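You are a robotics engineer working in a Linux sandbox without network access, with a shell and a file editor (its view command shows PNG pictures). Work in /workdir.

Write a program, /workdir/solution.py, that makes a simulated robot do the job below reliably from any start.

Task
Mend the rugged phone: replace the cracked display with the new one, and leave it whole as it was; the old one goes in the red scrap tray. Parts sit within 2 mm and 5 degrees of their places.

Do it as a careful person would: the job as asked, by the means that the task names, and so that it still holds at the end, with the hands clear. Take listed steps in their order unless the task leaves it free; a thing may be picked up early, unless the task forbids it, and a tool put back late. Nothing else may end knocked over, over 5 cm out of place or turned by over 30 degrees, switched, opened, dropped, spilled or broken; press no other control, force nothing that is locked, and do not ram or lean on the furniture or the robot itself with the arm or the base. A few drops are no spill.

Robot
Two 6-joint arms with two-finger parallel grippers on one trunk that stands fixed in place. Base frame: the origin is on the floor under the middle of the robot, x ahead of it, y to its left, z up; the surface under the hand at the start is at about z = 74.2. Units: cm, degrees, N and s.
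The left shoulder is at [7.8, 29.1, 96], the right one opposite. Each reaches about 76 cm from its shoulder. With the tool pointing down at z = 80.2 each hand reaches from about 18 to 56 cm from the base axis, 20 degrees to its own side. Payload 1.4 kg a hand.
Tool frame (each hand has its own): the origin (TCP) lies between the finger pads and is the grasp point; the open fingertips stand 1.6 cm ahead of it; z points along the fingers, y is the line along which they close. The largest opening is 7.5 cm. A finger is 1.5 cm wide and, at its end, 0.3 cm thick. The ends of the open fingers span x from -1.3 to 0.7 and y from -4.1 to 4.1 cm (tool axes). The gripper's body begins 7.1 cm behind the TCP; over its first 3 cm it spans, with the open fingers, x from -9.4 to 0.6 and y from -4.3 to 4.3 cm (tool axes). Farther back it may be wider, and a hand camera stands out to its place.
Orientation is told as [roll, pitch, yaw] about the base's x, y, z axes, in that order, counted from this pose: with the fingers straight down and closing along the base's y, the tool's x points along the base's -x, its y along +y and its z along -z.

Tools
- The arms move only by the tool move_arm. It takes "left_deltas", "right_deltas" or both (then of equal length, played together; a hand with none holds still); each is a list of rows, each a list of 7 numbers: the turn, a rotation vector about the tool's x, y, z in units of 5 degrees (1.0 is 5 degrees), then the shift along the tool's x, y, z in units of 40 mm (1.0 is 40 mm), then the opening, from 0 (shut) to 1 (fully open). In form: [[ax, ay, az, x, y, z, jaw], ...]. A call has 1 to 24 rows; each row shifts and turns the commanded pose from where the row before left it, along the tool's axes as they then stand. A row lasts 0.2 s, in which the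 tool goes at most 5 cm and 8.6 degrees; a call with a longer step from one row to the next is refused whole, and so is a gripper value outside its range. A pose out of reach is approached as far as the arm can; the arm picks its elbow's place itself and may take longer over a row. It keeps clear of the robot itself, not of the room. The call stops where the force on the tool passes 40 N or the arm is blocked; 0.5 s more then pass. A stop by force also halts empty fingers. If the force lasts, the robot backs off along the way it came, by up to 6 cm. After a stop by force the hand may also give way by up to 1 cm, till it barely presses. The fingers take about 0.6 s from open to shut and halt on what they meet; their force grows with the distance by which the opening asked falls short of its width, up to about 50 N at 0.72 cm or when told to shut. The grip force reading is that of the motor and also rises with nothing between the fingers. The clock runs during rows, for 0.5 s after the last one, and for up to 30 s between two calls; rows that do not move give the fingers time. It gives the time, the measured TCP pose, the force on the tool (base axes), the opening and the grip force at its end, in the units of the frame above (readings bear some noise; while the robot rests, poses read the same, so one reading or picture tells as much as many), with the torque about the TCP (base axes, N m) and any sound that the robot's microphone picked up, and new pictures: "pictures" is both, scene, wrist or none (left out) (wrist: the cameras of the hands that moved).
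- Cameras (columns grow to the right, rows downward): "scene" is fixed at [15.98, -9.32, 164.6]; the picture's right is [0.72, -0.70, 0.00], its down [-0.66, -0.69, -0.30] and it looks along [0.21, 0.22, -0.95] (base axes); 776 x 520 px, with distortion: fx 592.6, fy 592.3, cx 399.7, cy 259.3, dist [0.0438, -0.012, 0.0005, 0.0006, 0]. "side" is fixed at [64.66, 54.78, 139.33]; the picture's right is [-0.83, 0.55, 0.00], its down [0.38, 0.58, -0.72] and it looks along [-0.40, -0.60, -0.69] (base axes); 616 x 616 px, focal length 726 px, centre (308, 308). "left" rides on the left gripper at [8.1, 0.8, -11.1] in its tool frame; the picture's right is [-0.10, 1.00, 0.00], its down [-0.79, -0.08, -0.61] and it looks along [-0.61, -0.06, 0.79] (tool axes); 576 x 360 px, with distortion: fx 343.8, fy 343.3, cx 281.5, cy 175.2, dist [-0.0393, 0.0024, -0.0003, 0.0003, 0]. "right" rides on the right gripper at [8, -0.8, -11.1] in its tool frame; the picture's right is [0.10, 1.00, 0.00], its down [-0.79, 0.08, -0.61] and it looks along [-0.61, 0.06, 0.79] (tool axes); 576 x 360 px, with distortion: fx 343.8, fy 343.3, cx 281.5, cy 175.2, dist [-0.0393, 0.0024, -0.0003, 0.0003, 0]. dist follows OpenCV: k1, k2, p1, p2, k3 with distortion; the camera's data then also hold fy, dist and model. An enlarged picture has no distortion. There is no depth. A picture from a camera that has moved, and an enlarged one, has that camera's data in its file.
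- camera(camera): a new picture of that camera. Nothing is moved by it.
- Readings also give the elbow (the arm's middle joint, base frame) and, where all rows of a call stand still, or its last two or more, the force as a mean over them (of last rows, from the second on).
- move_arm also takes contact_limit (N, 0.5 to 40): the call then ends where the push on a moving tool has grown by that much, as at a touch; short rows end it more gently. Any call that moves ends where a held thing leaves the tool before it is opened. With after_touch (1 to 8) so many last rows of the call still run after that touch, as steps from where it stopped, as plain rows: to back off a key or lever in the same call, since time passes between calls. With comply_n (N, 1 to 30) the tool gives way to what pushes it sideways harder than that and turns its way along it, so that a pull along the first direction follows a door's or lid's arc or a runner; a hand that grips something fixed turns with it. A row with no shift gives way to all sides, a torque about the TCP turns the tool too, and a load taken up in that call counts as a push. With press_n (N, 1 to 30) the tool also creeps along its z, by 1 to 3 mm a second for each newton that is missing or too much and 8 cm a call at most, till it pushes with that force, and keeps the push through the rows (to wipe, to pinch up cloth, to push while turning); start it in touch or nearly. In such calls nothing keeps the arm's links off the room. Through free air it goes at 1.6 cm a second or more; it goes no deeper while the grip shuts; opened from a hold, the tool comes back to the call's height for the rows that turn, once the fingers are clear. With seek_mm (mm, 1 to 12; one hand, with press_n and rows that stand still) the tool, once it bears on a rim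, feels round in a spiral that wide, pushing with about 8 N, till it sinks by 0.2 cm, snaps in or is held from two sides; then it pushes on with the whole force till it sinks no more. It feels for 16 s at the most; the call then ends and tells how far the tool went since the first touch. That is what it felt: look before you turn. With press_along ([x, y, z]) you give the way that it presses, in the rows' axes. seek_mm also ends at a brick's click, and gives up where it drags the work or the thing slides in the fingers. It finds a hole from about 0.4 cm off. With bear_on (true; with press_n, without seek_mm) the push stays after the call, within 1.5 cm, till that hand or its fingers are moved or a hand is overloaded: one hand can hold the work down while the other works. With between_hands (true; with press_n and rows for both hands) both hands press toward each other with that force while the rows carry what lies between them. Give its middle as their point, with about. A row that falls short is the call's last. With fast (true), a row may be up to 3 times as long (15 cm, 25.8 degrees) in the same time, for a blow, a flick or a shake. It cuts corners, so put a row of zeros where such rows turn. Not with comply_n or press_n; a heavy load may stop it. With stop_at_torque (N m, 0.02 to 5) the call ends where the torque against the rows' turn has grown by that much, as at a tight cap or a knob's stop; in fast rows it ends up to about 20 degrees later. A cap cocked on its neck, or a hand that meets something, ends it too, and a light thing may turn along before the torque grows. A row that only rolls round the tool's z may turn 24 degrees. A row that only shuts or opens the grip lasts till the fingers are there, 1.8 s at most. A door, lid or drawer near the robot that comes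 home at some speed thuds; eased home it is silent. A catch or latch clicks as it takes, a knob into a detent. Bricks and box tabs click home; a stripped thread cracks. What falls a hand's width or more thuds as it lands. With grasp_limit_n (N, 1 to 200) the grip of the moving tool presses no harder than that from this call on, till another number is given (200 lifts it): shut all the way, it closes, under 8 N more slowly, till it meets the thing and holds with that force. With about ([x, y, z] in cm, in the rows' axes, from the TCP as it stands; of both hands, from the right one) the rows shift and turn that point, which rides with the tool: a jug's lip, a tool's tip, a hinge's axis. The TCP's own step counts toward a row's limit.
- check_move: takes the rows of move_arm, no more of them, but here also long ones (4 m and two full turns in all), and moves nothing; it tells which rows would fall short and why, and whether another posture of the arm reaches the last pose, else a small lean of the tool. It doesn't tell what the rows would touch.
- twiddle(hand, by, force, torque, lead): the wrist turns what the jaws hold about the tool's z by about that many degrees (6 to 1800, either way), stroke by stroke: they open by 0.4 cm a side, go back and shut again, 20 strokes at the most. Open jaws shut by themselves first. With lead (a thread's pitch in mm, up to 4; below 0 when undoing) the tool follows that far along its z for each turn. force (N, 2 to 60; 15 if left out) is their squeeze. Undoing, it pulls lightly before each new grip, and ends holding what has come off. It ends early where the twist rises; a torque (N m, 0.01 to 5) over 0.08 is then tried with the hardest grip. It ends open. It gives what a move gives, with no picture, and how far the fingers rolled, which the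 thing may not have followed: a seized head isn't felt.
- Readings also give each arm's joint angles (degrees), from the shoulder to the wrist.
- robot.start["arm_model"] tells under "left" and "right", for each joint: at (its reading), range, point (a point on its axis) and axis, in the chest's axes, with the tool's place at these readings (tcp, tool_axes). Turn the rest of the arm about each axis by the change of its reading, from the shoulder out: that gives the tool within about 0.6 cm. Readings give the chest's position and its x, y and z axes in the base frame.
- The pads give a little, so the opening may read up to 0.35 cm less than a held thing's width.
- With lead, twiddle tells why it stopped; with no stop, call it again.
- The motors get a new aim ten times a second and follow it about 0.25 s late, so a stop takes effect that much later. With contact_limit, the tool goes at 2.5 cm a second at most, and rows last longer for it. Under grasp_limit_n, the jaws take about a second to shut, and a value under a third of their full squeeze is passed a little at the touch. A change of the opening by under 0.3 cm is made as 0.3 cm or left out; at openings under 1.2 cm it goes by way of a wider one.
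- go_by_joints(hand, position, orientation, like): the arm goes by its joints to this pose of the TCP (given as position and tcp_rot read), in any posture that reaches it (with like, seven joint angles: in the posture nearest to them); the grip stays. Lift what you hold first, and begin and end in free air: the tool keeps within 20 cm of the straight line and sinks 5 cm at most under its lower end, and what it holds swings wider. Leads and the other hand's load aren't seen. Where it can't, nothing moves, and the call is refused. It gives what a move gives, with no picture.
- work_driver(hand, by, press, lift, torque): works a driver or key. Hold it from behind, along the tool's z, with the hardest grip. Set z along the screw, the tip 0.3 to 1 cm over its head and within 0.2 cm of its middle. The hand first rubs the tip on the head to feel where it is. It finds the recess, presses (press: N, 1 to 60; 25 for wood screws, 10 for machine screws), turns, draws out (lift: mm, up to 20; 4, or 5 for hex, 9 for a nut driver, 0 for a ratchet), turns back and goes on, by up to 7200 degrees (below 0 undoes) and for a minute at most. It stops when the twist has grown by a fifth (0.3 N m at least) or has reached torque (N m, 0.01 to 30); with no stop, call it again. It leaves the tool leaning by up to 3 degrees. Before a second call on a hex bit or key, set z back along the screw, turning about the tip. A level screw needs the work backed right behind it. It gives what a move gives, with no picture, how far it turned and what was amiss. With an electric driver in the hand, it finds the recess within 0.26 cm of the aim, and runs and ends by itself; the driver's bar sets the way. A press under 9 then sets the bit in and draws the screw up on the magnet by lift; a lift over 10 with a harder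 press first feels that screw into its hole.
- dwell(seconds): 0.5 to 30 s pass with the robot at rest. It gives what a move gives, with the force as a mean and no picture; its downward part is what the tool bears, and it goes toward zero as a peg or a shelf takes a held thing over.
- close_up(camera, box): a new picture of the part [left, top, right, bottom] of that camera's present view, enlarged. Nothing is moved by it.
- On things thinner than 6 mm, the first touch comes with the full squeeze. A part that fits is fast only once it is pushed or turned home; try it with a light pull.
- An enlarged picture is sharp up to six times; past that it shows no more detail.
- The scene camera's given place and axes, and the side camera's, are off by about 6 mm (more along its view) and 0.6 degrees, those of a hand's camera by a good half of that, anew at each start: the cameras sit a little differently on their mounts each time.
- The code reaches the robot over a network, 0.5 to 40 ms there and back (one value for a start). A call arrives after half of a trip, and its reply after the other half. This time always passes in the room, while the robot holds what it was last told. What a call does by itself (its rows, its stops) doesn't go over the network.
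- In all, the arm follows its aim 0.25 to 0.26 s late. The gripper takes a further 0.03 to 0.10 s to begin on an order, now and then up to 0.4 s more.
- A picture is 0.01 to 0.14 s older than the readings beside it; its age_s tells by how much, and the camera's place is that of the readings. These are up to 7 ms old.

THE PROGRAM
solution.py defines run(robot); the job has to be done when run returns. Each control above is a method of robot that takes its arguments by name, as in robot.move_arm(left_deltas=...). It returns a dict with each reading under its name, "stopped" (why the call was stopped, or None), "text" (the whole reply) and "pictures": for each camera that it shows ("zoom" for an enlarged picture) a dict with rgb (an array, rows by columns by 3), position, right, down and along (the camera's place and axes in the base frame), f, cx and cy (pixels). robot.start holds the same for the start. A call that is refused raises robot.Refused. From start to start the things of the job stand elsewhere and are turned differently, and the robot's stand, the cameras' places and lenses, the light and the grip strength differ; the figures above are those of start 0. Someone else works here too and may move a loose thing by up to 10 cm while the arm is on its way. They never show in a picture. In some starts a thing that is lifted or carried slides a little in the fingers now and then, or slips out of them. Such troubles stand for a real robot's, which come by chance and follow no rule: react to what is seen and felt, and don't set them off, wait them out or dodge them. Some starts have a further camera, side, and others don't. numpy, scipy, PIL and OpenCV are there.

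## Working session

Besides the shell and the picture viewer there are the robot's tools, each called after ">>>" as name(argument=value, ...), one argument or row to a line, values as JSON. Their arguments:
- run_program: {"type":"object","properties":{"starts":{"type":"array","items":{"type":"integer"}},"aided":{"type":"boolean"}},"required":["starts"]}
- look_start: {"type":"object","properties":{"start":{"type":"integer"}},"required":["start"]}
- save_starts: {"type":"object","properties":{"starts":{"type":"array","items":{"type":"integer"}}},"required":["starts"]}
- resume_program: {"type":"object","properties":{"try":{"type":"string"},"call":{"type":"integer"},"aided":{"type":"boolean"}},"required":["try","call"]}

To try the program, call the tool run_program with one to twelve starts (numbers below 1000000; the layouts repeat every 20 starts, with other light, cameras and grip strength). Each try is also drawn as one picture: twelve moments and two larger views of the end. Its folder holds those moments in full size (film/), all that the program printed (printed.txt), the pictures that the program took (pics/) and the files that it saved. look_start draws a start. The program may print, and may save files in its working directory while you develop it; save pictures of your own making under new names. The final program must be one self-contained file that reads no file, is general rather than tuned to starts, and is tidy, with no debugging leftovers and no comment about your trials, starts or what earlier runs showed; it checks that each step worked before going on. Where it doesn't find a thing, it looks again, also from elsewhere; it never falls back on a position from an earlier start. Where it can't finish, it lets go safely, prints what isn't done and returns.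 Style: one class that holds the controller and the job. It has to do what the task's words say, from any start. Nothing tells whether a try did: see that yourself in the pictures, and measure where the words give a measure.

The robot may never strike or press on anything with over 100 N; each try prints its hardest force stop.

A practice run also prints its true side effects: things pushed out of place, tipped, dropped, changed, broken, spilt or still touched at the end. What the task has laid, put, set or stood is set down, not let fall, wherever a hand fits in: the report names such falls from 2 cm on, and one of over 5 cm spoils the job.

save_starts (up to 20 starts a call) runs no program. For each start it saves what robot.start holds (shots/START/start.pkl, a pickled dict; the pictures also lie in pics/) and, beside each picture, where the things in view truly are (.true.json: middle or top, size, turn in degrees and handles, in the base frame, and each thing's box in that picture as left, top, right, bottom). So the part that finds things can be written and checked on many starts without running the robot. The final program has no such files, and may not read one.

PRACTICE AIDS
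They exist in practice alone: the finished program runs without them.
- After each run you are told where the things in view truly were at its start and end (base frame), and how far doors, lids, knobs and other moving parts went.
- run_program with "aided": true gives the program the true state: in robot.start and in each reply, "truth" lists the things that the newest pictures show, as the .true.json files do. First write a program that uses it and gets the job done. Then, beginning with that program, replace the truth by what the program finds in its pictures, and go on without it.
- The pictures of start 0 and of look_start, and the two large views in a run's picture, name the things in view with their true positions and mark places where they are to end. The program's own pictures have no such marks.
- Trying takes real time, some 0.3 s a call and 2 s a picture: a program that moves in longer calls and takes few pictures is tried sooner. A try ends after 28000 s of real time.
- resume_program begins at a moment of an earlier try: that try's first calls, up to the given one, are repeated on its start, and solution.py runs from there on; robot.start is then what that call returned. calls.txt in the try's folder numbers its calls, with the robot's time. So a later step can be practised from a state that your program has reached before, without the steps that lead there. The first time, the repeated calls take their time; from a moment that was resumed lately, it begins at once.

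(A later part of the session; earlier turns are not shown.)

View /tmp/a.png

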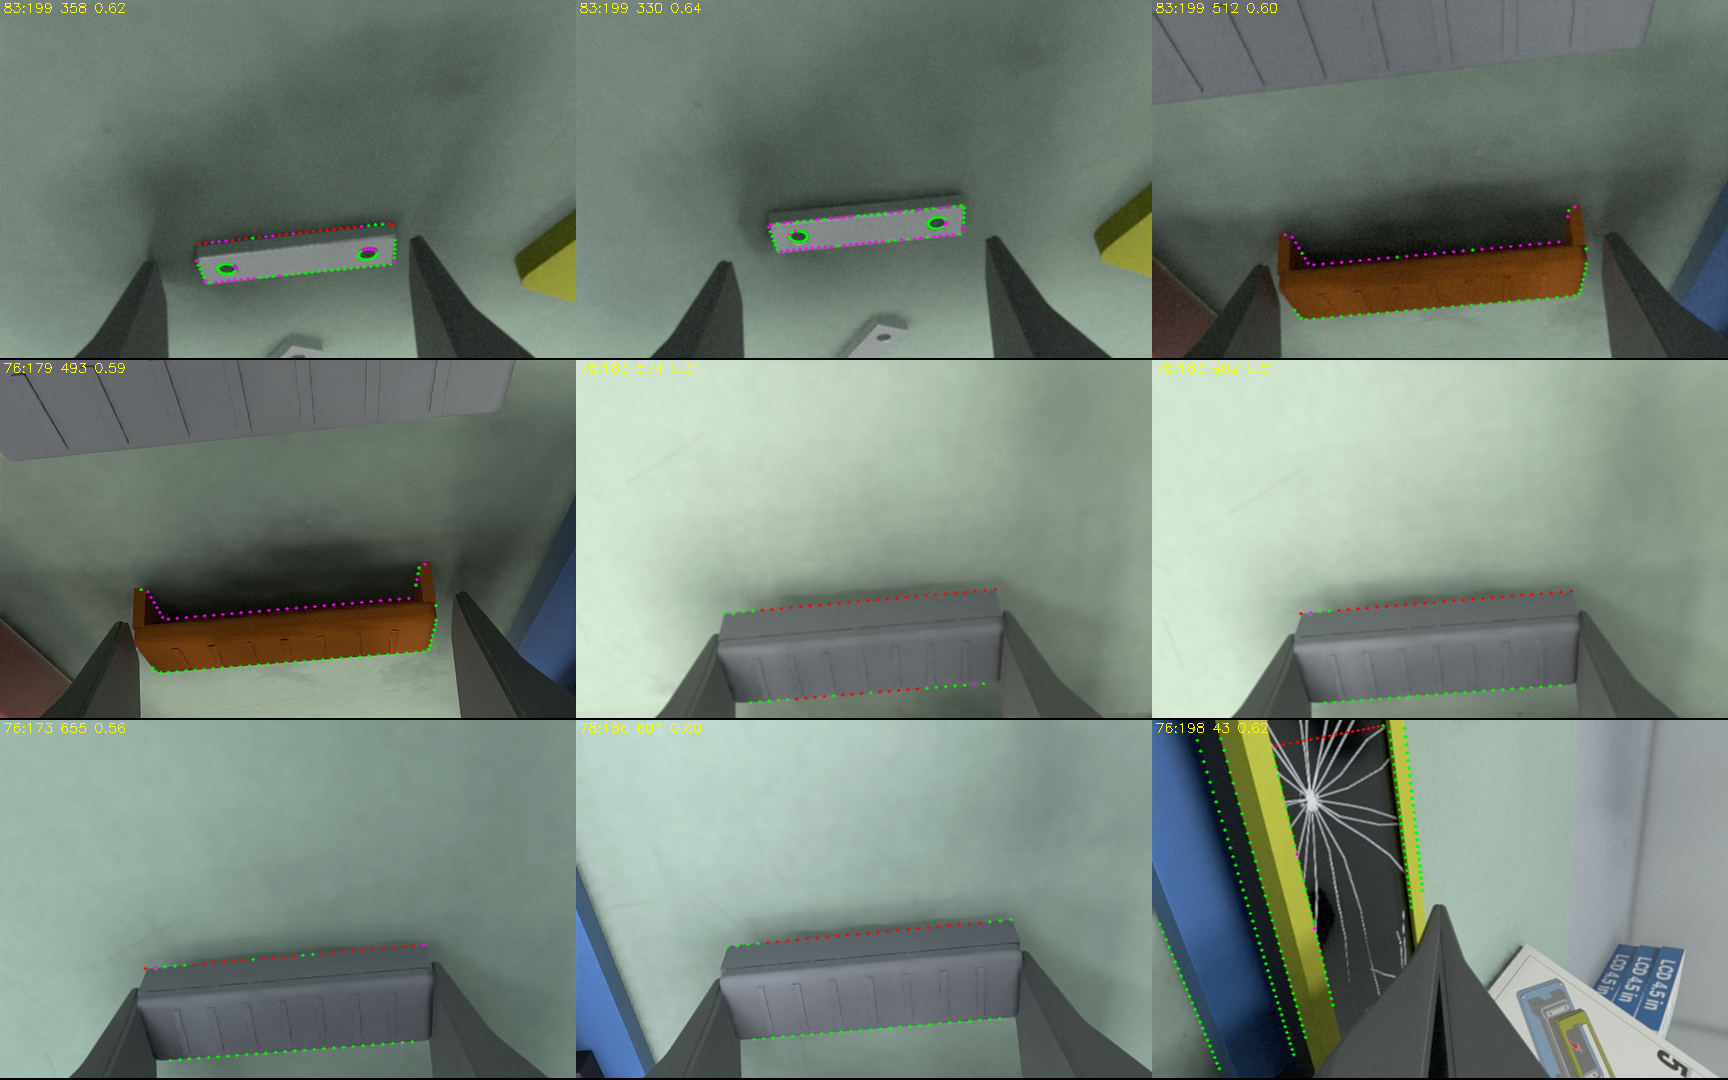

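```bash
cd /workdir; cat dev/p1.py dev/p2.py > solution.py; python3 -m py_compile solution.py && echo OK; awk 'length>120' solution.py | wc -l; wc -l solution.py; sed -n 1,330p solution.py
```

```text
OK
0
1942 solution.py
"""Replace the cracked display of a rugged phone.

The left hand takes the phone apart and builds it up again. The right hand holds the phone down
while the snap fits are pulled off, and lays the old display in the scrap tray. Every grasp and
every fit is steered by matching the parts' edges in the hand camera's pictures.
Units are cm, degrees and N. A pose is a 4 x 4 matrix.
"""
import itertools
import re

import cv2
import numpy as np
from scipy.ndimage import maximum_filter1d
from scipy.optimize import differential_evolution, linprog
from scipy.spatial import ConvexHull
from scipy.spatial.transform import Rotation


# ---------------------------------------------------------------- geometry

DOWN = np.diag([-1., 1., -1.])      # the tool's axes with the fingers straight down


def pose(place=(0, 0, 0), axes=None):
    T = np.eye(4)
    T[:3, 3] = place
    if axes is not None:
        T[:3, :3] = axes
    return T


def turn(x=0., y=0., z=0.):
    return Rotation.from_euler('xyz', [x, y, z], degrees=True).as_matrix()


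def rise(height):
    return pose([0, 0, height])


def inv(T):
    return pose(-T[:3, :3].T @ T[:3, 3], T[:3, :3].T)


def apply(T, points):
    return np.asarray(points) @ T[:3, :3].T + T[:3, 3]


def twist(v):
    return pose(v[:3], Rotation.from_rotvec(v[3:], degrees=True).as_matrix())


def gap(A, B):
    """The shift and the rotation vector that lead from pose B to pose A."""
    turned = Rotation.from_matrix(A[:3, :3] @ B[:3, :3].T).as_rotvec(degrees=True)
    return np.r_[A[:3, 3] - B[:3, 3], turned]


def stepped(T, v):
    return pose(T[:3, 3] + v[:3], twist(v)[:3, :3] @ T[:3, :3])


def between(A, B, step, angle):
    """Evenly spaced poses from just after A up to B."""
    v = gap(B, A)
    count = max(1, int(np.ceil(max(np.linalg.norm(v[:3]) / step, np.linalg.norm(v[3:]) / angle))))
    return [stepped(A, v * (i + 1) / count) for i in range(count)]


def heading(T):
    return np.degrees(np.arctan2(-T[0, 1], T[1, 1]))


def flat(x, y, z, yaw):
    return pose([x, y, z], turn(z=yaw))


def corners(x, y, z):
    return np.array(list(itertools.product(x, y, z)), float)


def sphere(count):
    """Directions spread evenly over a sphere, and the six along the axes."""
    z, angle = np.linspace(-1, 1, count), np.arange(count) * np.pi * (3 - 5 ** .5)
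    radius = np.sqrt(1 - z ** 2)
    return np.r_[np.c_[radius * np.cos(angle), radius * np.sin(angle), z], np.eye(3), -np.eye(3)]


DIRECTIONS = sphere(1500).astype(np.float32)


def extents(T, pieces):
    """Where each convex piece begins and ends along each of the directions."""
    along = [apply(T, piece).astype(np.float32) @ DIRECTIONS.T for piece in pieces]
    return np.array([(a.min(0), a.max(0)) for a in along])


def clearance(these, those):
    """The narrowest gap between two sets of pieces, given by their extents."""
    return (those[:, None, 0] - these[None, :, 1]).max(2).min()


# ---------------------------------------------------------------- the arms

JOINTS = [0, 1, 3, 4, 5, 6]                         # the six joints among the seven readings
STIFFNESS = np.array([80., 80, 80, 10, 10, 10])     # N m per radian
BACKLASH = np.array([.1, 0, 0, .07, .09, .12])      # degrees by which a link trails its motor
FRICTION = [[.46, 1.3, .85, .66, .66, .6],          # degrees by which a joint trails, going up
            [.46, 1.9, 1.1, .68, .72, .62]]         # and going down


def arm_model(start, hand):
    model = start['arm_model'][hand]
    chest = pose(start['chest position'], np.array(start['chest axes']).T)
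    axis = np.array(model['axis'])[JOINTS] @ chest[:3, :3].T
    tool = pose(model['tcp'], Rotation.from_matrix(np.array(model['tool_axes']).T).as_matrix())
    return dict(at=np.array(model['at'])[JOINTS], range=np.array(model['range'])[JOINTS],
                point=apply(chest, np.array(model['point'])[JOINTS]),
                axis=axis / np.linalg.norm(axis, axis=1)[:, None], tool=chest @ tool)


def chain(arm, q):
    """The tool's pose, and a point on each joint's axis and its direction."""
    turns = Rotation.from_rotvec(arm['axis'] * (q - arm['at'])[:, None], degrees=True).as_matrix()
    T, points, axes = np.eye(4), [], []
    for point, axis, R in zip(arm['point'], arm['axis'], turns):
        points.append(apply(T, point))
        axes.append(T[:3, :3] @ axis)
        T = T @ pose(point - R @ point, R)
    return T @ arm['tool'], np.array(points), np.array(axes)


def forward(arm, q):
    return chain(arm, q)[0]


def jacobian(arm, q):
    T, points, axes = chain(arm, q)
    return np.vstack([np.radians(np.cross(axes, T[:3, 3] - points)).T, axes.T])


def inverse(arm, T, q):
    """Joint angles near q that give the pose T, or None."""
    q = np.array(q, float)
    for _ in range(25):
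        error = gap(T, forward(arm, q))
        if np.abs(error).max() < 1e-3:
            return q
        J = jacobian(arm, q)
        step = np.linalg.solve(J.T @ J + 1e-5 * np.eye(6), J.T @ error)
        q += step * min(1, 25 / np.abs(step).max())
        q[2] = max(q[2], 15)
    return None


def posture(arm, T):
    """The elbow-up joint angles that give the pose T, or None if a joint would be near its end."""
    wrist = apply(T, [-4.4, 0, -16.6]) - arm['point'][0]
    swing = -np.degrees(np.arctan2(wrist[1], wrist[0]))
    q = inverse(arm, T, [swing, 40, 85, 45, 90, 0])
    if q is None:
        return None
    q[5] = (q[5] + 180) % 360 - 180
    inside = (q > arm['range'][:, 0] + 5) & (q < arm['range'][:, 1] - 5)
    return q if inside.all() and q[2] > 35 else None


def pushing(arm, q, force):
    """The commanded pose that makes the soft joints, standing at q, push with this force."""
    torque = np.degrees(jacobian(arm, q)[:3].T @ force) / 100
    return forward(arm, q + np.degrees(torque / STIFFNESS))


# ---------------------------------------------------------------- what the things look like

# Colour, and how much darker and brighter than that it may appear next to its neighbours.
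MATERIALS = dict(
    mat=((118, 138, 120), .7, 1.05), blue=((38, 61, 102), .65, 1.2), yellow=((148, 151, 44), .55, 1.1),
    orange=((203, 97, 28), .4, 1.1), grey=((88, 90, 88), .55, 1.4), black=((22, 22, 22), .5, 1.5),
    glass=((16, 16, 16), .4, 14), metal=((130, 132, 130), .45, 1.8), deck=((95, 96, 94), .8, 1.3),
    cell=((52, 52, 52), .8, 1.15), board=((30, 88, 48), .7, 1.2), red=((150, 52, 48), .5, 1.3),
    finger=((42, 42, 42), .6, 1.2), shade=((118, 138, 120), .35, 1.2), worktop=((125, 130, 131), .7, 1.1))
NAMES = list(MATERIALS)
MAT, SHADE, WORKTOP, METAL, BLACK, GLASS, FINGER = map(
    NAMES.index, ('mat', 'shade', 'worktop', 'metal', 'black', 'glass', 'finger'))


def tones(rgb):
    """Brightness, red against green and yellow against blue, on a log scale."""
    r, g, b = np.moveaxis(np.log(np.asarray(rgb, np.float32) + 14), -1, 0)
    return np.stack([(r + g + b) / 5, r - g, (r + g) / 2 - b], -1)


TONE = tones([colour for colour, _, _ in MATERIALS.values()])
BRIGHTNESS = tones([[np.multiply(colour, k) for k in span] for colour, *span in MATERIALS.values()])[..., 0]


def block(material, x, y, z, radius=0., edges=True, step=.22):
    """An upright block with rounded corners: its bounding planes and points along its edges."""
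    middle = np.array([np.mean(x), np.mean(y), np.mean(z)])
    core = np.array([np.ptp(x), np.ptp(y), np.ptp(z)]) / 2 - [radius, radius, 0]
    around = np.arange(16) * np.pi / 8
    normals = np.r_[np.c_[np.cos(around), np.sin(around), 0 * around], [[0, 0, 1], [0, 0, -1]]]
    offsets = normals @ middle + np.abs(normals) @ core + radius * (normals[:, 2] == 0)
    points, tangents = [], []
    for k in range(4 if edges else 0):
        out = turn(z=90 * k)[:, 0].round()
        along = np.array([-out[1], out[0], 0])
        depth, half = abs(out @ core), abs(along @ core)
        count = int(2 * half / step)
        rim = [(out * (depth + radius) + along * half * (2 * (i + .5) / count - 1), out) for i in range(count)]
        count = int(np.ceil(2.4 * radius / step))
        for angle in (np.arange(count) + .5) / max(count, 1) * np.pi / 2:
            normal = out * np.cos(angle) + along * np.sin(angle)
            rim.append((out * depth + along * half + normal * radius, normal))
        for (point, normal), level in itertools.product(rim, (core[2], -core[2])[:1 + (core[2] > .03)]):
            points.append(middle + point + [0, 0, level])
            tangents.append([-normal[1], normal[0], 0])
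    return dict(material=NAMES.index(material), normals=normals, offsets=offsets, corners=corners(x, y, z),
                points=np.reshape(points, (-1, 3)), tangents=np.reshape(tangents, (-1, 3)))


def lump(material, points):
    """A convex body that hides what lies behind it."""
    planes = np.resize(np.unique(ConvexHull(points).equations.round(5), axis=0), (18, 4))
    return dict(material=NAMES.index(material), normals=planes[:, :3], offsets=-planes[:, 3], corners=points,
                points=np.zeros((0, 3)), tangents=np.zeros((0, 3)))


def span(half):
    return -half, half


def fixture_shape():
    shape = [block('blue', span(9.18), span(4.535), (0, .83), .79),
             block('black', span(5.2), span(1.9), (.83, 1.4), edges=False),
             lump('yellow', [[x, y, z] for x, y in ((7.5, -1.1), (7.5, 1.1), (8.9, 0)) for z in (.7, .85)])]
    for a, b in itertools.product((1, -1), repeat=2):
        shape += [block('black', (a * 5.75, a * 7.73), (b * 2.955, b * 3.38), (.83, 1.81)),
                  block('black', (a * 7.29, a * 7.73), (b * 1.18, b * 3.38), (.83, 1.81)),
                  block('metal', (a * 8.29, a * 8.89), (b * 3.645, b * 4.245), (.88, .92), .3, step=.15)]
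    return shape


def body_shape():
    shape = [block('black', span(7.2), span(2.845), (1.39, 2.42), .5),
             block('deck', span(7.2), span(2.845), (2.42, 2.43), .5),
             block('cell', (-4.5, 1.38), span(2.), (2.43, 2.44), .3),
             block('board', (2.08, 4.59), span(2.), (2.43, 2.44), .2),
             block('orange', (5.21, 5.62), span(1.72), (2.43, 2.44))]
    for a in (1, -1):
        shape += [block('black', (a * 5.69, a * 6.555), span(2.4), (2.43, 2.55)),
                  block('black', span(4.98), (a * 2.52, a * 2.665), (2.43, 2.56))]
        shape += [block('metal', (a * 5.85, a * 6.15), (b * 1.45, b * 1.75), (2.55, 2.86), .15, edges=False)
                  for b in (1, -1)]
    return shape


def display_shape(dark=0):
    """Its polished sides may mirror something dark, up to so far from its middle."""
    shape = [block('metal', span(5.19), span(2.475), (0, .45), .3, edges=False),
             block('glass', span(5.19), span(2.48), (.45, .47), .3),
             block('orange', (5, 5.65), span(1.72), (0, .08)),
             block('metal', (-5.65, -5), span(1.72), (0, .08))]
    return shape + [block('glass', span(dark), span(2.48), (0, .45), .1, edges=dark > 5)] * bool(dark)


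def bracket_shape(mirrored, holes):
    """Its polished sides mirror what lies beside it."""
    shape = [block('metal', span(.517), span(2.185), (0 if mirrored == 'metal' else .37, .39), step=.15),
             block('metal', span(.515), span(2.18), (0, .37), edges=False),
             block(mirrored, span(.517), span(1.72 if mirrored == 'orange' else 2.185), (0, .37), edges=False)]
    return shape + [block(holes, span(.205), (b * 1.385, b * 1.795), (.39, .4), .205, step=.12) for b in (1, -1)]


def bezel_shape():
    shape = []
    for a in (1, -1):
        shape += [block('yellow', span(6.7), (a * 2.29, a * 3.005), (.66, .68)),
                  block('yellow', span(6.7), (a * 2.72, a * 3.005), (0, .66)),
                  block('yellow', (a * 4.98, a * 6.7), span(2.5), (.66, .68)),
                  block('yellow', (a * 6.2, a * 7.2), span(3.005), (0, .68), .5),
                  block('black', (a * 5.36, a * 5.52), span(.8), (.68, .7), edges=False)]
    return shape


def bumper_shape(material, end):
    return [block(material, span(.835), span(3.275), (.98, 1.33), .18),
            block(material, (end * .6, end * .86), span(3.065), (0, .98))] + [
        block(material, (-end * .85, end * .86), (b * 3.065, b * 3.305), (0, .98)) for b in (1, -1)]


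def fallen_shape(material, end):
    """A bumper that has fallen over on its end wall."""
    return [block(material, (end * .315, end * .665), span(3.275), (.02, 1.7)),
            block(material, (-end * .665, end * .315), span(3.065), (0, .26))] + [
        block(material, (-end * .665, end * .315), (b * 3.065, b * 3.305), (0, 1.71)) for b in (1, -1)]


def tray_shape():
    shape = [block('red', span(8.), span(5.5), (0, .4), .9)]
    for a in (1, -1):
        shape += [block('red', span(7.4), (a * 5.2, a * 5.5), (.4, 2.4)),
                  block('red', (a * 7.7, a * 8.), span(4.9), (.4, 2.4))]
    return shape


def rest_shape():
    return [block('black', span(3.4), span(2.), (0, 1.1), edges=False)]


def worktop_shape():
    """The bare bench on either side of the mat."""
    return [block('worktop', span(40), (side * 30, side * 70), (-2, -1), edges=False) for side in (1, -1)]


def hand_pieces(hand, opening, margin=0.):
    """The corners of the convex pieces of a hand: fingers from the tips up, body, wrist and camera."""
    levels = [(1.6 + margin, -.45, .3), (.2, -1.75, .65), (-2, -3.7, 1.6), (-5.2, -6.2, 2.6), (-6.2, -9.4, 3.5),
              (-7.3, -9.4, 3.5)]
    pieces = [np.array([[x, side * y, z] for z, back, thick in pair for x in (back - margin, .65 + margin)
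                        for y in (opening / 2 - margin, opening / 2 + thick + margin)])
              for pair in zip(levels, levels[1:]) for side in (1, -1)]
    side = 1 if hand == 'left' else -1
    camera = pose([8.1, .8 * side, -11.1], turn(y=-37.6))
    return pieces + [corners((-9.4 - margin, .65 + margin), span(4.3 + margin), (-10.1, -7.1 + margin)),
                     corners((-7.4, -1.4), span(3), (-22, -10)),
                     apply(camera, corners(span(1.3), span(1.3), (-2.6, -.4)))]


def hand_shape(hand, opening, margin):
```

>>> run_program(
  starts=[204,205,206,207,208,210,211,212,213,214,215,216],
)

```text
start 204: the program ran to its end; ended at 713 s after 597 calls; force stops 0; side effects: none; picture: runs/085_start204/film.png
truly, at the start (base frame, cm): rugged phone body middle [38.0, 9.5, 76.3], turned -90.0 degrees; new display middle [48.1, 22.3, 75.5], turned -112.0 degrees; phone bezel middle [38.0, 9.5, 77.0], turned -90.0 degrees; orange bumper middle [44.6, 9.5, 77.1], turned -90.0 degrees; grey bumper middle [31.4, 9.5, 77.1], turned -90.0 degrees; cracked display middle [38.0, 9.5, 76.8], turned -90.0 degrees; scrap top [38.0, -13.0, 74.6], turned -90.0 degrees; red scrap tray middle [38.0, -13.0, 75.4], turned -90.0 degrees; screen rest middle [48.1, 22.3, 74.7], turned -115.0 degrees; leaflet middle [67.4, 7.5, 87.5], turned -87.0 degrees; purple cloth middle [36.8, -38.2, 75.5], its own corners [[40.0, -31.5, 74.2], [33.7, -36.9, 74.1], [31.2, -48.6, 74.1], [47.6, -37.1, 74.1]], 25% lying open
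truly, at the end (base frame, cm): rugged phone body middle [38.0, 9.5, 76.3], turned -90.0 degrees; new display middle [38.0, 9.5, 76.8], turned -90.0 degrees; display bracket middle [43.9, 9.5, 76.9], turned -90.0 degrees; phone bezel middle [38.0, 9.5, 77.0], turned -90.0 degrees; orange bumper middle [44.6, 9.5, 77.1], turned -90.0 degrees; grey bumper middle [31.3, 9.5, 77.1], turned -90.0 degrees; cracked display middle [37.7, -13.1, 74.8], turned -90.0 degrees; scrap top [38.0, -13.0, 74.6], turned -90.0 degrees; purple cloth middle [36.8, -38.2, 75.5], its own corners [[40.0, -31.5, 74.2], [33.7, -36.9, 74.1], [31.2, -48.6, 74.1], [47.6, -37.1, 74.1]], 25% lying open; red scrap tray middle [38.0, -13.0, 75.4], turned -90.0 degrees; screen rest middle [48.1, 22.3, 74.7], turned -115.0 degrees
The phone is mended.

start 205: the program ran to its end; ended at 719 s after 588 calls; force stops 0; side effects: none; picture: runs/085_start205/film.png
truly, at the start (base frame, cm): rugged phone body middle [38.0, 9.5, 76.3], turned -90.0 degrees; new display middle [41.6, 26.4, 75.5], turned -97.0 degrees; phone bezel middle [38.0, 9.5, 77.0], turned -90.0 degrees; orange bumper middle [44.6, 9.5, 77.1], turned -90.0 degrees; grey bumper middle [31.4, 9.5, 77.1], turned -90.0 degrees; cracked display middle [38.0, 9.5, 76.8], turned -90.0 degrees; scrap top [38.0, -13.0, 74.6], turned -90.0 degrees; screen rest middle [41.6, 26.4, 74.7], turned -100.0 degrees; red scrap tray middle [38.0, -13.0, 75.4], turned -90.0 degrees; leaflet middle [61.2, 7.4, 87.5], turned -85.0 degrees; purple cloth middle [36.8, -38.2, 75.5], its own corners [[40.0, -31.5, 74.2], [33.7, -36.9, 74.1], [31.2, -48.6, 74.1], [47.6, -37.1, 74.1]], 25% lying open
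truly, at the end (base frame, cm): rugged phone body middle [38.0, 9.5, 76.3], turned -90.0 degrees; new display middle [38.0, 9.6, 76.8], turned -90.0 degrees; phone bezel middle [38.0, 9.5, 77.0], turned -90.0 degrees; orange bumper middle [44.6, 9.5, 77.1], turned -91.0 degrees; grey bumper middle [31.3, 9.5, 77.1], turned -91.0 degrees; cracked display middle [37.8, -13.1, 74.8], turned -90.0 degrees; scrap top [38.0, -13.0, 74.6], turned -90.0 degrees; purple cloth middle [36.8, -38.2, 75.5], its own corners [[40.0, -31.5, 74.2], [33.7, -36.9, 74.1], [31.2, -48.6, 74.1], [47.6, -37.1, 74.1]], 25% lying open; screen rest middle [41.7, 26.5, 74.7], turned -100.0 degrees; red scrap tray middle [38.0, -13.0, 75.4], turned -90.0 degrees
Trouble: stopped in row 3 (left hand): the held thing left the tool; the commanded pose is now the measured one.
Trouble: stopped in row 2 (left hand): the held thing left the tool; the commanded pose is now the measured one.
The phone is mended.

start 206: the program ran to its end; ended at 660 s after 532 calls; force stops 0; side effects: none; picture: runs/085_start206/film.png
truly, at the start (base frame, cm): rugged phone body middle [38.0, 9.5, 76.3], turned -90.0 degrees; new display middle [26.9, 19.9, 75.5], turned -70.0 degrees; phone bezel middle [38.0, 9.5, 77.0], turned -90.0 degrees; orange bumper middle [44.6, 9.5, 77.1], turned -90.0 degrees; grey bumper middle [31.3, 9.5, 77.1], turned -90.0 degrees; cracked display middle [38.0, 9.5, 76.8], turned -90.0 degrees; scrap top [38.0, -13.0, 74.6], turned -90.0 degrees; screen rest middle [26.9, 19.9, 74.7], turned -73.0 degrees; red scrap tray middle [38.0, -13.0, 75.4], turned -90.0 degrees; leaflet middle [63.8, 4.9, 87.5], turned -89.0 degrees; purple cloth middle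 [36.8, -38.2, 75.5], its own corners [[40.0, -31.5, 74.2], [33.8, -36.9, 74.1], [31.2, -48.6, 74.1], [47.6, -37.1, 74.1]], 25% lying open
truly, at the end (base frame, cm): rugged phone body middle [38.0, 9.5, 76.3], turned -90.0 degrees; new display middle [38.0, 9.5, 76.8], turned -90.0 degrees; display bracket middle [44.0, 9.6, 76.9], turned -90.0 degrees; phone bezel middle [38.0, 9.5, 77.0], turned -89.0 degrees; orange bumper middle [44.7, 9.5, 77.1], turned -89.0 degrees; grey bumper middle [31.4, 9.5, 77.1], turned -90.0 degrees; cracked display middle [38.9, -13.1, 74.8], turned -90.0 degrees; scrap top [38.0, -13.0, 74.6], turned -90.0 degrees; purple cloth middle [36.8, -38.2, 75.5], its own corners [[40.0, -31.5, 74.2], [33.8, -36.9, 74.1], [31.2, -48.6, 74.1], [47.6, -37.1, 74.1]], 25% lying open; screen rest middle [26.9, 19.9, 74.7], turned -73.0 degrees; red scrap tray middle [38.0, -13.0, 75.4], turned -90.0 degrees
The phone is mended.

start 207: the program ran to its end; ended at 753 s after 594 calls; force stops 0; side effects: none; picture: runs/085_start207/film.png
truly, at the start (base frame, cm): rugged phone body middle [48.0, 4.5, 76.3], turned -90.0 degrees; new display middle [45.5, 20.0, 75.5], turned -59.0 degrees; phone bezel middle [48.0, 4.5, 77.0], turned -90.0 degrees; orange bumper middle [54.6, 4.5, 77.1], turned -90.0 degrees; grey bumper middle [41.4, 4.5, 77.1], turned -90.0 degrees; cracked display middle [48.0, 4.5, 76.8], turned -90.0 degrees; scrap top [48.0, -18.0, 74.6], turned -90.0 degrees; red scrap tray middle [48.0, -18.0, 75.4], turned -90.0 degrees; purple cloth middle [46.8, -43.2, 75.5], its own corners [[50.0, -36.5, 74.2], [43.7, -41.9, 74.1], [41.2, -53.6, 74.1], [57.6, -42.1, 74.1]], 25% lying open
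truly, at the end (base frame, cm): rugged phone body middle [48.0, 4.5, 76.3], turned -90.0 degrees; new display middle [48.1, 4.5, 76.8], turned -90.0 degrees; display bracket middle [54.0, 4.5, 76.9], turned -90.0 degrees; phone bezel middle [48.0, 4.5, 77.0], turned -90.0 degrees; orange bumper middle [54.7, 4.5, 77.1], turned -90.0 degrees; grey bumper middle [41.4, 4.5, 77.1], turned -90.0 degrees; cracked display middle [47.8, -18.1, 74.8], turned -90.0 degrees; scrap top [48.0, -18.0, 74.6], turned -90.0 degrees; purple cloth middle [46.8, -43.2, 75.5], its own corners [[50.0, -36.5, 74.2], [43.7, -41.9, 74.1], [41.2, -53.6, 74.1], [57.6, -42.1, 74.1]], 25% lying open; red scrap tray middle [48.0, -18.0, 75.4], turned -90.0 degrees; screen rest middle [45.5, 20.0, 74.7], turned -62.0 degrees
Trouble: stopped in row 3 (right hand): the held thing left the tool; the commanded pose is now the measured one.
The phone is mended.

start 208: the program ran to its end; ended at 805 s after 700 calls; force stops 0; side effects: none; picture: runs/085_start208/film.png
truly, at the start (base frame, cm): rugged phone body middle [38.0, 14.5, 76.3], turned -90.0 degrees; new display middle [39.9, 35.7, 75.5], turned -52.0 degrees; phone bezel middle [38.0, 14.5, 77.0], turned -90.0 degrees; orange bumper middle [44.6, 14.5, 77.1], turned -90.0 degrees; grey bumper middle [31.3, 14.5, 77.1], turned -90.0 degrees; cracked display middle [38.0, 14.5, 76.8], turned -90.0 degrees; scrap top [38.0, -8.0, 74.6], turned -90.0 degrees; red scrap tray middle [38.0, -8.0, 75.4], turned -90.0 degrees; leaflet middle [63.0, 27.2, 87.5], turned -97.0 degrees; purple cloth middle [36.8, -33.2, 75.5], its own corners [[40.0, -26.5, 74.2], [33.8, -31.9, 74.1], [31.2, -43.6, 74.1], [47.6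, -32.1, 74.1]], 25% lying open
truly, at the end (base frame, cm): rugged phone body middle [38.0, 14.5, 76.3], turned -90.0 degrees; new display middle [38.0, 14.6, 76.8], turned -90.0 degrees; phone bezel middle [38.0, 14.5, 77.0], turned -90.0 degrees; orange bumper middle [44.7, 14.5, 77.1], turned -90.0 degrees; grey bumper middle [31.4, 14.6, 77.1], turned -90.0 degrees; cracked display middle [38.5, -8.0, 74.8], turned -90.0 degrees; scrap top [38.0, -8.0, 74.6], turned -90.0 degrees; purple cloth middle [36.8, -33.2, 75.5], its own corners [[40.0, -26.5, 74.2], [33.8, -31.9, 74.1], [31.2, -43.6, 74.1], [47.6, -32.1, 74.1]], 25% lying open; screen rest middle [39.9, 35.7, 74.7], turned -55.0 degrees; red scrap tray middle [38.0, -8.0, 75.4], turned -90.0 degrees; leaflet middle [63.0, 27.2, 87.5], turned -97.0 degrees
Trouble: stopped in row 8 (left hand): the held thing left the tool; the commanded pose is now the measured one.
Trouble: stopped in row 4 (left hand): the held thing left the tool; the commanded pose is now the measured one.
The phone is mended.

start 210: the program ran to its end; ended at 709 s after 574 calls; force stops 0; side effects: none; picture: runs/085_start210/film.png
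truly, at the start (base frame, cm): rugged phone body middle [43.0, 4.5, 76.3], turned -90.0 degrees; new display middle [46.6, 19.2, 75.5], turned -111.0 degrees; phone bezel middle [43.0, 4.5, 77.0], turned -90.0 degrees; orange bumper middle [49.6, 4.5, 77.1], turned -90.0 degrees; grey bumper middle [36.4, 4.5, 77.1], turned -90.0 degrees; cracked display middle [43.0, 4.5, 76.8], turned -90.0 degrees; scrap top [43.0, -18.0, 74.6], turned -90.0 degrees; red scrap tray middle [43.0, -18.0, 75.4], turned -90.0 degrees; screen rest middle [46.6, 19.2, 74.7], turned -114.0 degrees
truly, at the end (base frame, cm): rugged phone body middle [43.0, 4.5, 76.3], turned -90.0 degrees; new display middle [43.0, 4.6, 76.8], turned -90.0 degrees; display bracket middle [49.0, 4.6, 76.9], turned -91.0 degrees; display bracket middle [37.0, 4.6, 76.9], turned -90.0 degrees; phone bezel middle [43.0, 4.5, 77.0], turned -90.0 degrees; orange bumper middle [49.7, 4.5, 77.1], turned -91.0 degrees; grey bumper middle [36.4, 4.5, 77.1], turned -90.0 degrees; cracked display middle [42.8, -18.1, 74.8], turned -90.0 degrees; scrap top [43.0, -18.0, 74.6], turned -90.0 degrees; purple cloth middle [41.8, -43.2, 75.5], its own corners [[45.0, -36.5, 74.2], [38.7, -41.9, 74.1], [36.2, -53.6, 74.1], [52.6, -42.1, 74.1]], 25% lying open; red scrap tray middle [43.0, -18.0, 75.4], turned -90.0 degrees; screen rest middle [46.6, 19.2, 74.7], turned -114.0 degrees
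Trouble: a pose was out of reach of the right arm.
The phone is mended.

start 211: the program ran to its end; ended at 683 s after 530 calls; force stops 0; side effects: none; picture: runs/085_start211/film.png
truly, at the start (base frame, cm): rugged phone body middle [43.0, 9.5, 76.3], turned -90.0 degrees; new display middle [51.0, 28.5, 75.5], turned -51.0 degrees; phone bezel middle [43.0, 9.5, 77.0], turned -90.0 degrees; orange bumper middle [49.6, 9.5, 77.1], turned -90.0 degrees; grey bumper middle [36.3, 9.5, 77.1], turned -90.0 degrees; cracked display middle [43.0, 9.5, 76.8], turned -90.0 degrees; scrap top [43.0, -13.0, 74.6], turned -90.0 degrees; red scrap tray middle [43.0, -13.0, 75.4], turned -90.0 degrees; screen rest middle [51.0, 28.5, 74.7], turned -54.0 degrees; leaflet middle [66.0, -3.3, 87.5], turned -97.0 degrees; purple cloth middle [41.8, -38.2, 75.5], its own corners [[45.0, -31.5, 74.2], [38.8, -36.9, 74.1], [36.2, -48.6, 74.1], [52.6, -37.1, 74.1]], 25% lying open
truly, at the end (base frame, cm): rugged phone body middle [43.0, 9.5, 76.3], turned -90.0 degrees; new display middle [43.0, 9.6, 76.8], turned -90.0 degrees; display bracket middle [48.9, 9.6, 76.9], turned -90.0 degrees; display bracket middle [36.9, 9.6, 76.9], turned -90.0 degrees; phone bezel middle [43.0, 9.5, 77.0], turned -90.0 degrees; orange bumper middle [49.6, 9.6, 77.1], turned -90.0 degrees; grey bumper middle [36.3, 9.5, 77.1], turned -90.0 degrees; cracked display middle [43.0, -13.1, 74.8], turned -90.0 degrees; scrap top [43.0, -13.0, 74.6], turned -90.0 degrees; purple cloth middle [41.8, -38.2, 75.5], its own corners [[45.0, -31.5, 74.2], [38.8, -36.9, 74.1], [36.2, -48.6, 74.1], [52.6, -37.1, 74.1]], 25% lying open; screen rest middle [51.0, 28.5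, 74.7], turned -54.0 degrees; red scrap tray middle [43.0, -13.0, 75.4], turned -90.0 degrees
Trouble: a pose was out of reach of the right arm.
The phone is mended.

start 212: the program ran to its end; ended at 760 s after 588 calls; force stops 0; side effects: none; picture: runs/085_start212/film.png
truly, at the start (base frame, cm): rugged phone body middle [48.0, 14.5, 76.3], turned -90.0 degrees; new display middle [35.9, 26.8, 75.5], turned -120.0 degrees; phone bezel middle [48.0, 14.5, 77.0], turned -90.0 degrees; orange bumper middle [54.6, 14.5, 77.1], turned -90.0 degrees; grey bumper middle [41.3, 14.5, 77.1], turned -90.0 degrees; cracked display middle [48.0, 14.5, 76.8], turned -90.0 degrees; scrap top [48.0, -8.0, 74.6], turned -90.0 degrees; screen rest middle [35.9, 26.8, 74.7], turned -123.0 degrees; red scrap tray middle [48.0, -8.0, 75.4], turned -90.0 degrees; purple cloth middle [46.8, -33.2, 75.5], its own corners [[50.0, -26.5, 74.2], [43.8, -31.9, 74.1], [41.2, -43.6, 74.1], [57.6, -32.1, 74.1]], 25% lying open
truly, at the end (base frame, cm): rugged phone body middle [48.0, 14.5, 76.3], turned -90.0 degrees; new display middle [48.1, 14.5, 76.8], turned -90.0 degrees; display bracket middle [54.0, 14.5, 76.9], turned -90.0 degrees; display bracket middle [42.0, 14.6, 76.9], turned -90.0 degrees; phone bezel middle [48.0, 14.5, 77.0], turned -90.0 degrees; orange bumper middle [54.7, 14.5, 77.1], turned -90.0 degrees; grey bumper middle [41.4, 14.5, 77.1], turned -91.0 degrees; cracked display middle [48.4, -8.4, 74.8], turned -90.0 degrees; scrap top [48.0, -8.0, 74.6], turned -90.0 degrees; screen rest middle [35.9, 26.8, 74.7], turned -123.0 degrees; purple cloth middle [46.8, -33.2, 75.5], its own corners [[50.0, -26.5, 74.2], [43.8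, -31.9, 74.1], [41.2, -43.6, 74.1], [57.6, -32.1, 74.1]], 25% lying open; red scrap tray middle [48.0, -8.0, 75.4], turned -90.0 degrees
The phone is mended.

start 213: the program ran to its end; ended at 765 s after 639 calls; force stops 0; side effects: none; picture: runs/085_start213/film.png
truly, at the start (base frame, cm): rugged phone body middle [43.0, 19.5, 76.3], turned -90.0 degrees; new display middle [32.9, 32.8, 75.5], turned -74.0 degrees; phone bezel middle [43.0, 19.5, 77.0], turned -90.0 degrees; orange bumper middle [49.6, 19.5, 77.1], turned -90.0 degrees; grey bumper middle [36.3, 19.5, 77.1], turned -90.0 degrees; cracked display middle [43.0, 19.5, 76.8], turned -90.0 degrees; scrap top [43.0, -3.0, 74.6], turned -90.0 degrees; screen rest middle [32.9, 32.8, 74.7], turned -77.0 degrees; red scrap tray middle [43.0, -3.0, 75.4], turned -90.0 degrees; purple cloth middle [41.8, -28.2, 75.5], its own corners [[45.0, -21.5, 74.2], [38.8, -26.9, 74.1], [36.2, -38.6, 74.1], [52.6, -27.1, 74.1]], 25% lying open
truly, at the end (base frame, cm): rugged phone body middle [43.0, 19.5, 76.3], turned -90.0 degrees; new display middle [43.0, 19.5, 76.8], turned -90.0 degrees; display bracket middle [48.9, 19.5, 76.9], turned -90.0 degrees; phone bezel middle [43.0, 19.5, 76.9], turned -90.0 degrees; orange bumper middle [49.6, 19.5, 77.1], turned -89.0 degrees; grey bumper middle [36.3, 19.5, 77.1], turned -90.0 degrees; cracked display middle [43.3, -2.9, 74.8], turned -90.0 degrees; scrap top [43.0, -3.0, 74.6], turned -90.0 degrees; screen rest middle [32.9, 32.8, 74.7], turned -77.0 degrees; purple cloth middle [41.8, -28.2, 75.5], its own corners [[45.0, -21.5, 74.2], [38.8, -26.9, 74.1], [36.2, -38.6, 74.1], [52.6, -27.1, 74.1]], 25% lying open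; red scrap tray middle [43.0, -3.0, 75.4], turned -90.0 degrees
Trouble: a pose was out of reach of the right arm.
The phone is mended.

start 214: the program ran to its end; ended at 656 s after 530 calls; force stops 0; side effects: none; picture: runs/085_start214/film.png
truly, at the start (base frame, cm): rugged phone body middle [43.0, 9.5, 76.3], turned -90.0 degrees; new display middle [45.7, 27.4, 75.5], turned -77.0 degrees; phone bezel middle [43.0, 9.5, 77.0], turned -90.0 degrees; orange bumper middle [49.6, 9.5, 77.1], turned -90.0 degrees; grey bumper middle [36.4, 9.5, 77.1], turned -90.0 degrees; cracked display middle [43.0, 9.5, 76.8], turned -90.0 degrees; scrap top [43.0, -13.0, 74.6], turned -90.0 degrees; red scrap tray middle [43.0, -13.0, 75.4], turned -90.0 degrees; screen rest middle [45.7, 27.4, 74.7], turned -80.0 degrees; purple cloth middle [41.8, -38.2, 75.5], its own corners [[45.0, -31.5, 74.2], [38.7, -36.9, 74.1], [36.2, -48.6, 74.1], [52.6, -37.1, 74.1]], 25% lying open; leaflet middle [74.0, 2.1, 87.5], turned -101.0 degrees
truly, at the end (base frame, cm): rugged phone body middle [43.0, 9.5, 76.3], turned -90.0 degrees; new display middle [43.0, 9.5, 76.8], turned -90.0 degrees; display bracket middle [49.0, 9.5, 76.9], turned -90.0 degrees; phone bezel middle [43.0, 9.5, 77.0], turned -90.0 degrees; orange bumper middle [49.7, 9.5, 77.1], turned -88.0 degrees; grey bumper middle [36.4, 9.5, 77.1], turned -90.0 degrees; cracked display middle [42.9, -13.2, 74.8], turned -90.0 degrees; scrap top [43.0, -13.0, 74.6], turned -90.0 degrees; purple cloth middle [41.8, -38.2, 75.5], its own corners [[45.0, -31.5, 74.2], [38.7, -36.9, 74.1], [36.2, -48.6, 74.1], [52.6, -37.1, 74.1]], 25% lying open; screen rest middle [45.7, 27.4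, 74.7], turned -80.0 degrees; red scrap tray middle [43.0, -13.0, 75.4], turned -90.0 degrees
The phone is mended.

start 215: the program ran to its end; ended at 670 s after 531 calls; force stops 0; side effects: none; picture: runs/085_start215/film.png
truly, at the start (base frame, cm): rugged phone body middle [38.0, 4.5, 76.3], turned -90.0 degrees; new display middle [38.8, 16.9, 75.5], turned -63.0 degrees; phone bezel middle [38.0, 4.5, 77.0], turned -90.0 degrees; orange bumper middle [44.6, 4.5, 77.1], turned -90.0 degrees; grey bumper middle [31.4, 4.5, 77.1], turned -90.0 degrees; cracked display middle [38.0, 4.5, 76.8], turned -90.0 degrees; scrap top [38.0, -18.0, 74.6], turned -90.0 degrees; screen rest middle [38.8, 16.9, 74.7], turned -66.0 degrees; red scrap tray middle [38.0, -18.0, 75.4], turned -90.0 degrees; leaflet middle [69.7, 0.6, 87.5], turned -88.0 degrees; purple cloth middle [36.8, -43.2, 75.5], its own corners [[40.0, -36.5, 74.2], [33.7, -41.9, 74.1], [31.2, -53.6, 74.1], [47.6, -42.1, 74.1]], 25% lying open
truly, at the end (base frame, cm): rugged phone body middle [38.0, 4.5, 76.3], turned -90.0 degrees; new display middle [37.9, 4.6, 76.8], turned -90.0 degrees; display bracket middle [43.9, 4.6, 76.9], turned -90.0 degrees; display bracket middle [31.9, 4.6, 76.9], turned -90.0 degrees; phone bezel middle [38.0, 4.5, 77.0], turned -90.0 degrees; orange bumper middle [44.6, 4.5, 77.1], turned -90.0 degrees; grey bumper middle [31.3, 4.5, 77.1], turned -91.0 degrees; cracked display middle [38.3, -18.0, 74.8], turned -90.0 degrees; scrap top [38.0, -18.0, 74.6], turned -90.0 degrees; purple cloth middle [36.8, -43.2, 75.5], its own corners [[40.0, -36.5, 74.2], [33.7, -41.9, 74.1], [31.2, -53.6, 74.1], [47.6, -42.1, 74.1]], 25%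 lying open; red scrap tray middle [38.0, -18.0, 75.4], turned -90.0 degrees; screen rest middle [38.8, 16.9, 74.7], turned -66.0 degrees
The phone is mended.

start 216: the program ran to its end; ended at 698 s after 582 calls; force stops 0; side effects: none; picture: runs/085_start216/film.png
truly, at the start (base frame, cm): rugged phone body middle [38.0, 9.5, 76.3], turned -90.0 degrees; new display middle [38.7, 29.2, 75.5], turned -49.0 degrees; phone bezel middle [38.0, 9.5, 77.0], turned -90.0 degrees; orange bumper middle [44.6, 9.5, 77.1], turned -90.0 degrees; grey bumper middle [31.3, 9.5, 77.1], turned -90.0 degrees; cracked display middle [38.0, 9.5, 76.8], turned -90.0 degrees; scrap top [38.0, -13.0, 74.6], turned -90.0 degrees; red scrap tray middle [38.0, -13.0, 75.4], turned -90.0 degrees; screen rest middle [38.7, 29.2, 74.7], turned -52.0 degrees; leaflet middle [63.3, -1.5, 87.5], turned -99.0 degrees; purple cloth middle [36.8, -38.2, 75.5], its own corners [[40.0, -31.5, 74.2], [33.8, -36.9, 74.1], [31.2, -48.6, 74.1], [47.6, -37.1, 74.1]], 25% lying open
truly, at the end (base frame, cm): rugged phone body middle [38.0, 9.5, 76.3], turned -90.0 degrees; new display middle [38.0, 9.4, 76.8], turned -90.0 degrees; display bracket middle [43.9, 9.5, 76.9], turned -90.0 degrees; phone bezel middle [38.0, 9.5, 77.0], turned -90.0 degrees; orange bumper middle [44.6, 9.5, 77.1], turned -89.0 degrees; grey bumper middle [31.3, 9.5, 77.1], turned -90.0 degrees; cracked display middle [37.7, -13.3, 74.8], turned -90.0 degrees; scrap top [38.0, -13.0, 74.6], turned -90.0 degrees; purple cloth middle [36.8, -38.2, 75.5], its own corners [[40.0, -31.5, 74.2], [33.8, -36.9, 74.1], [31.2, -48.6, 74.1], [47.6, -37.1, 74.1]], 25% lying open; screen rest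 middle [38.7, 29.3, 74.7], turned -52.0 degrees; red scrap tray middle [38.0, -13.0, 75.4], turned -90.0 degrees
The phone is mended.
```

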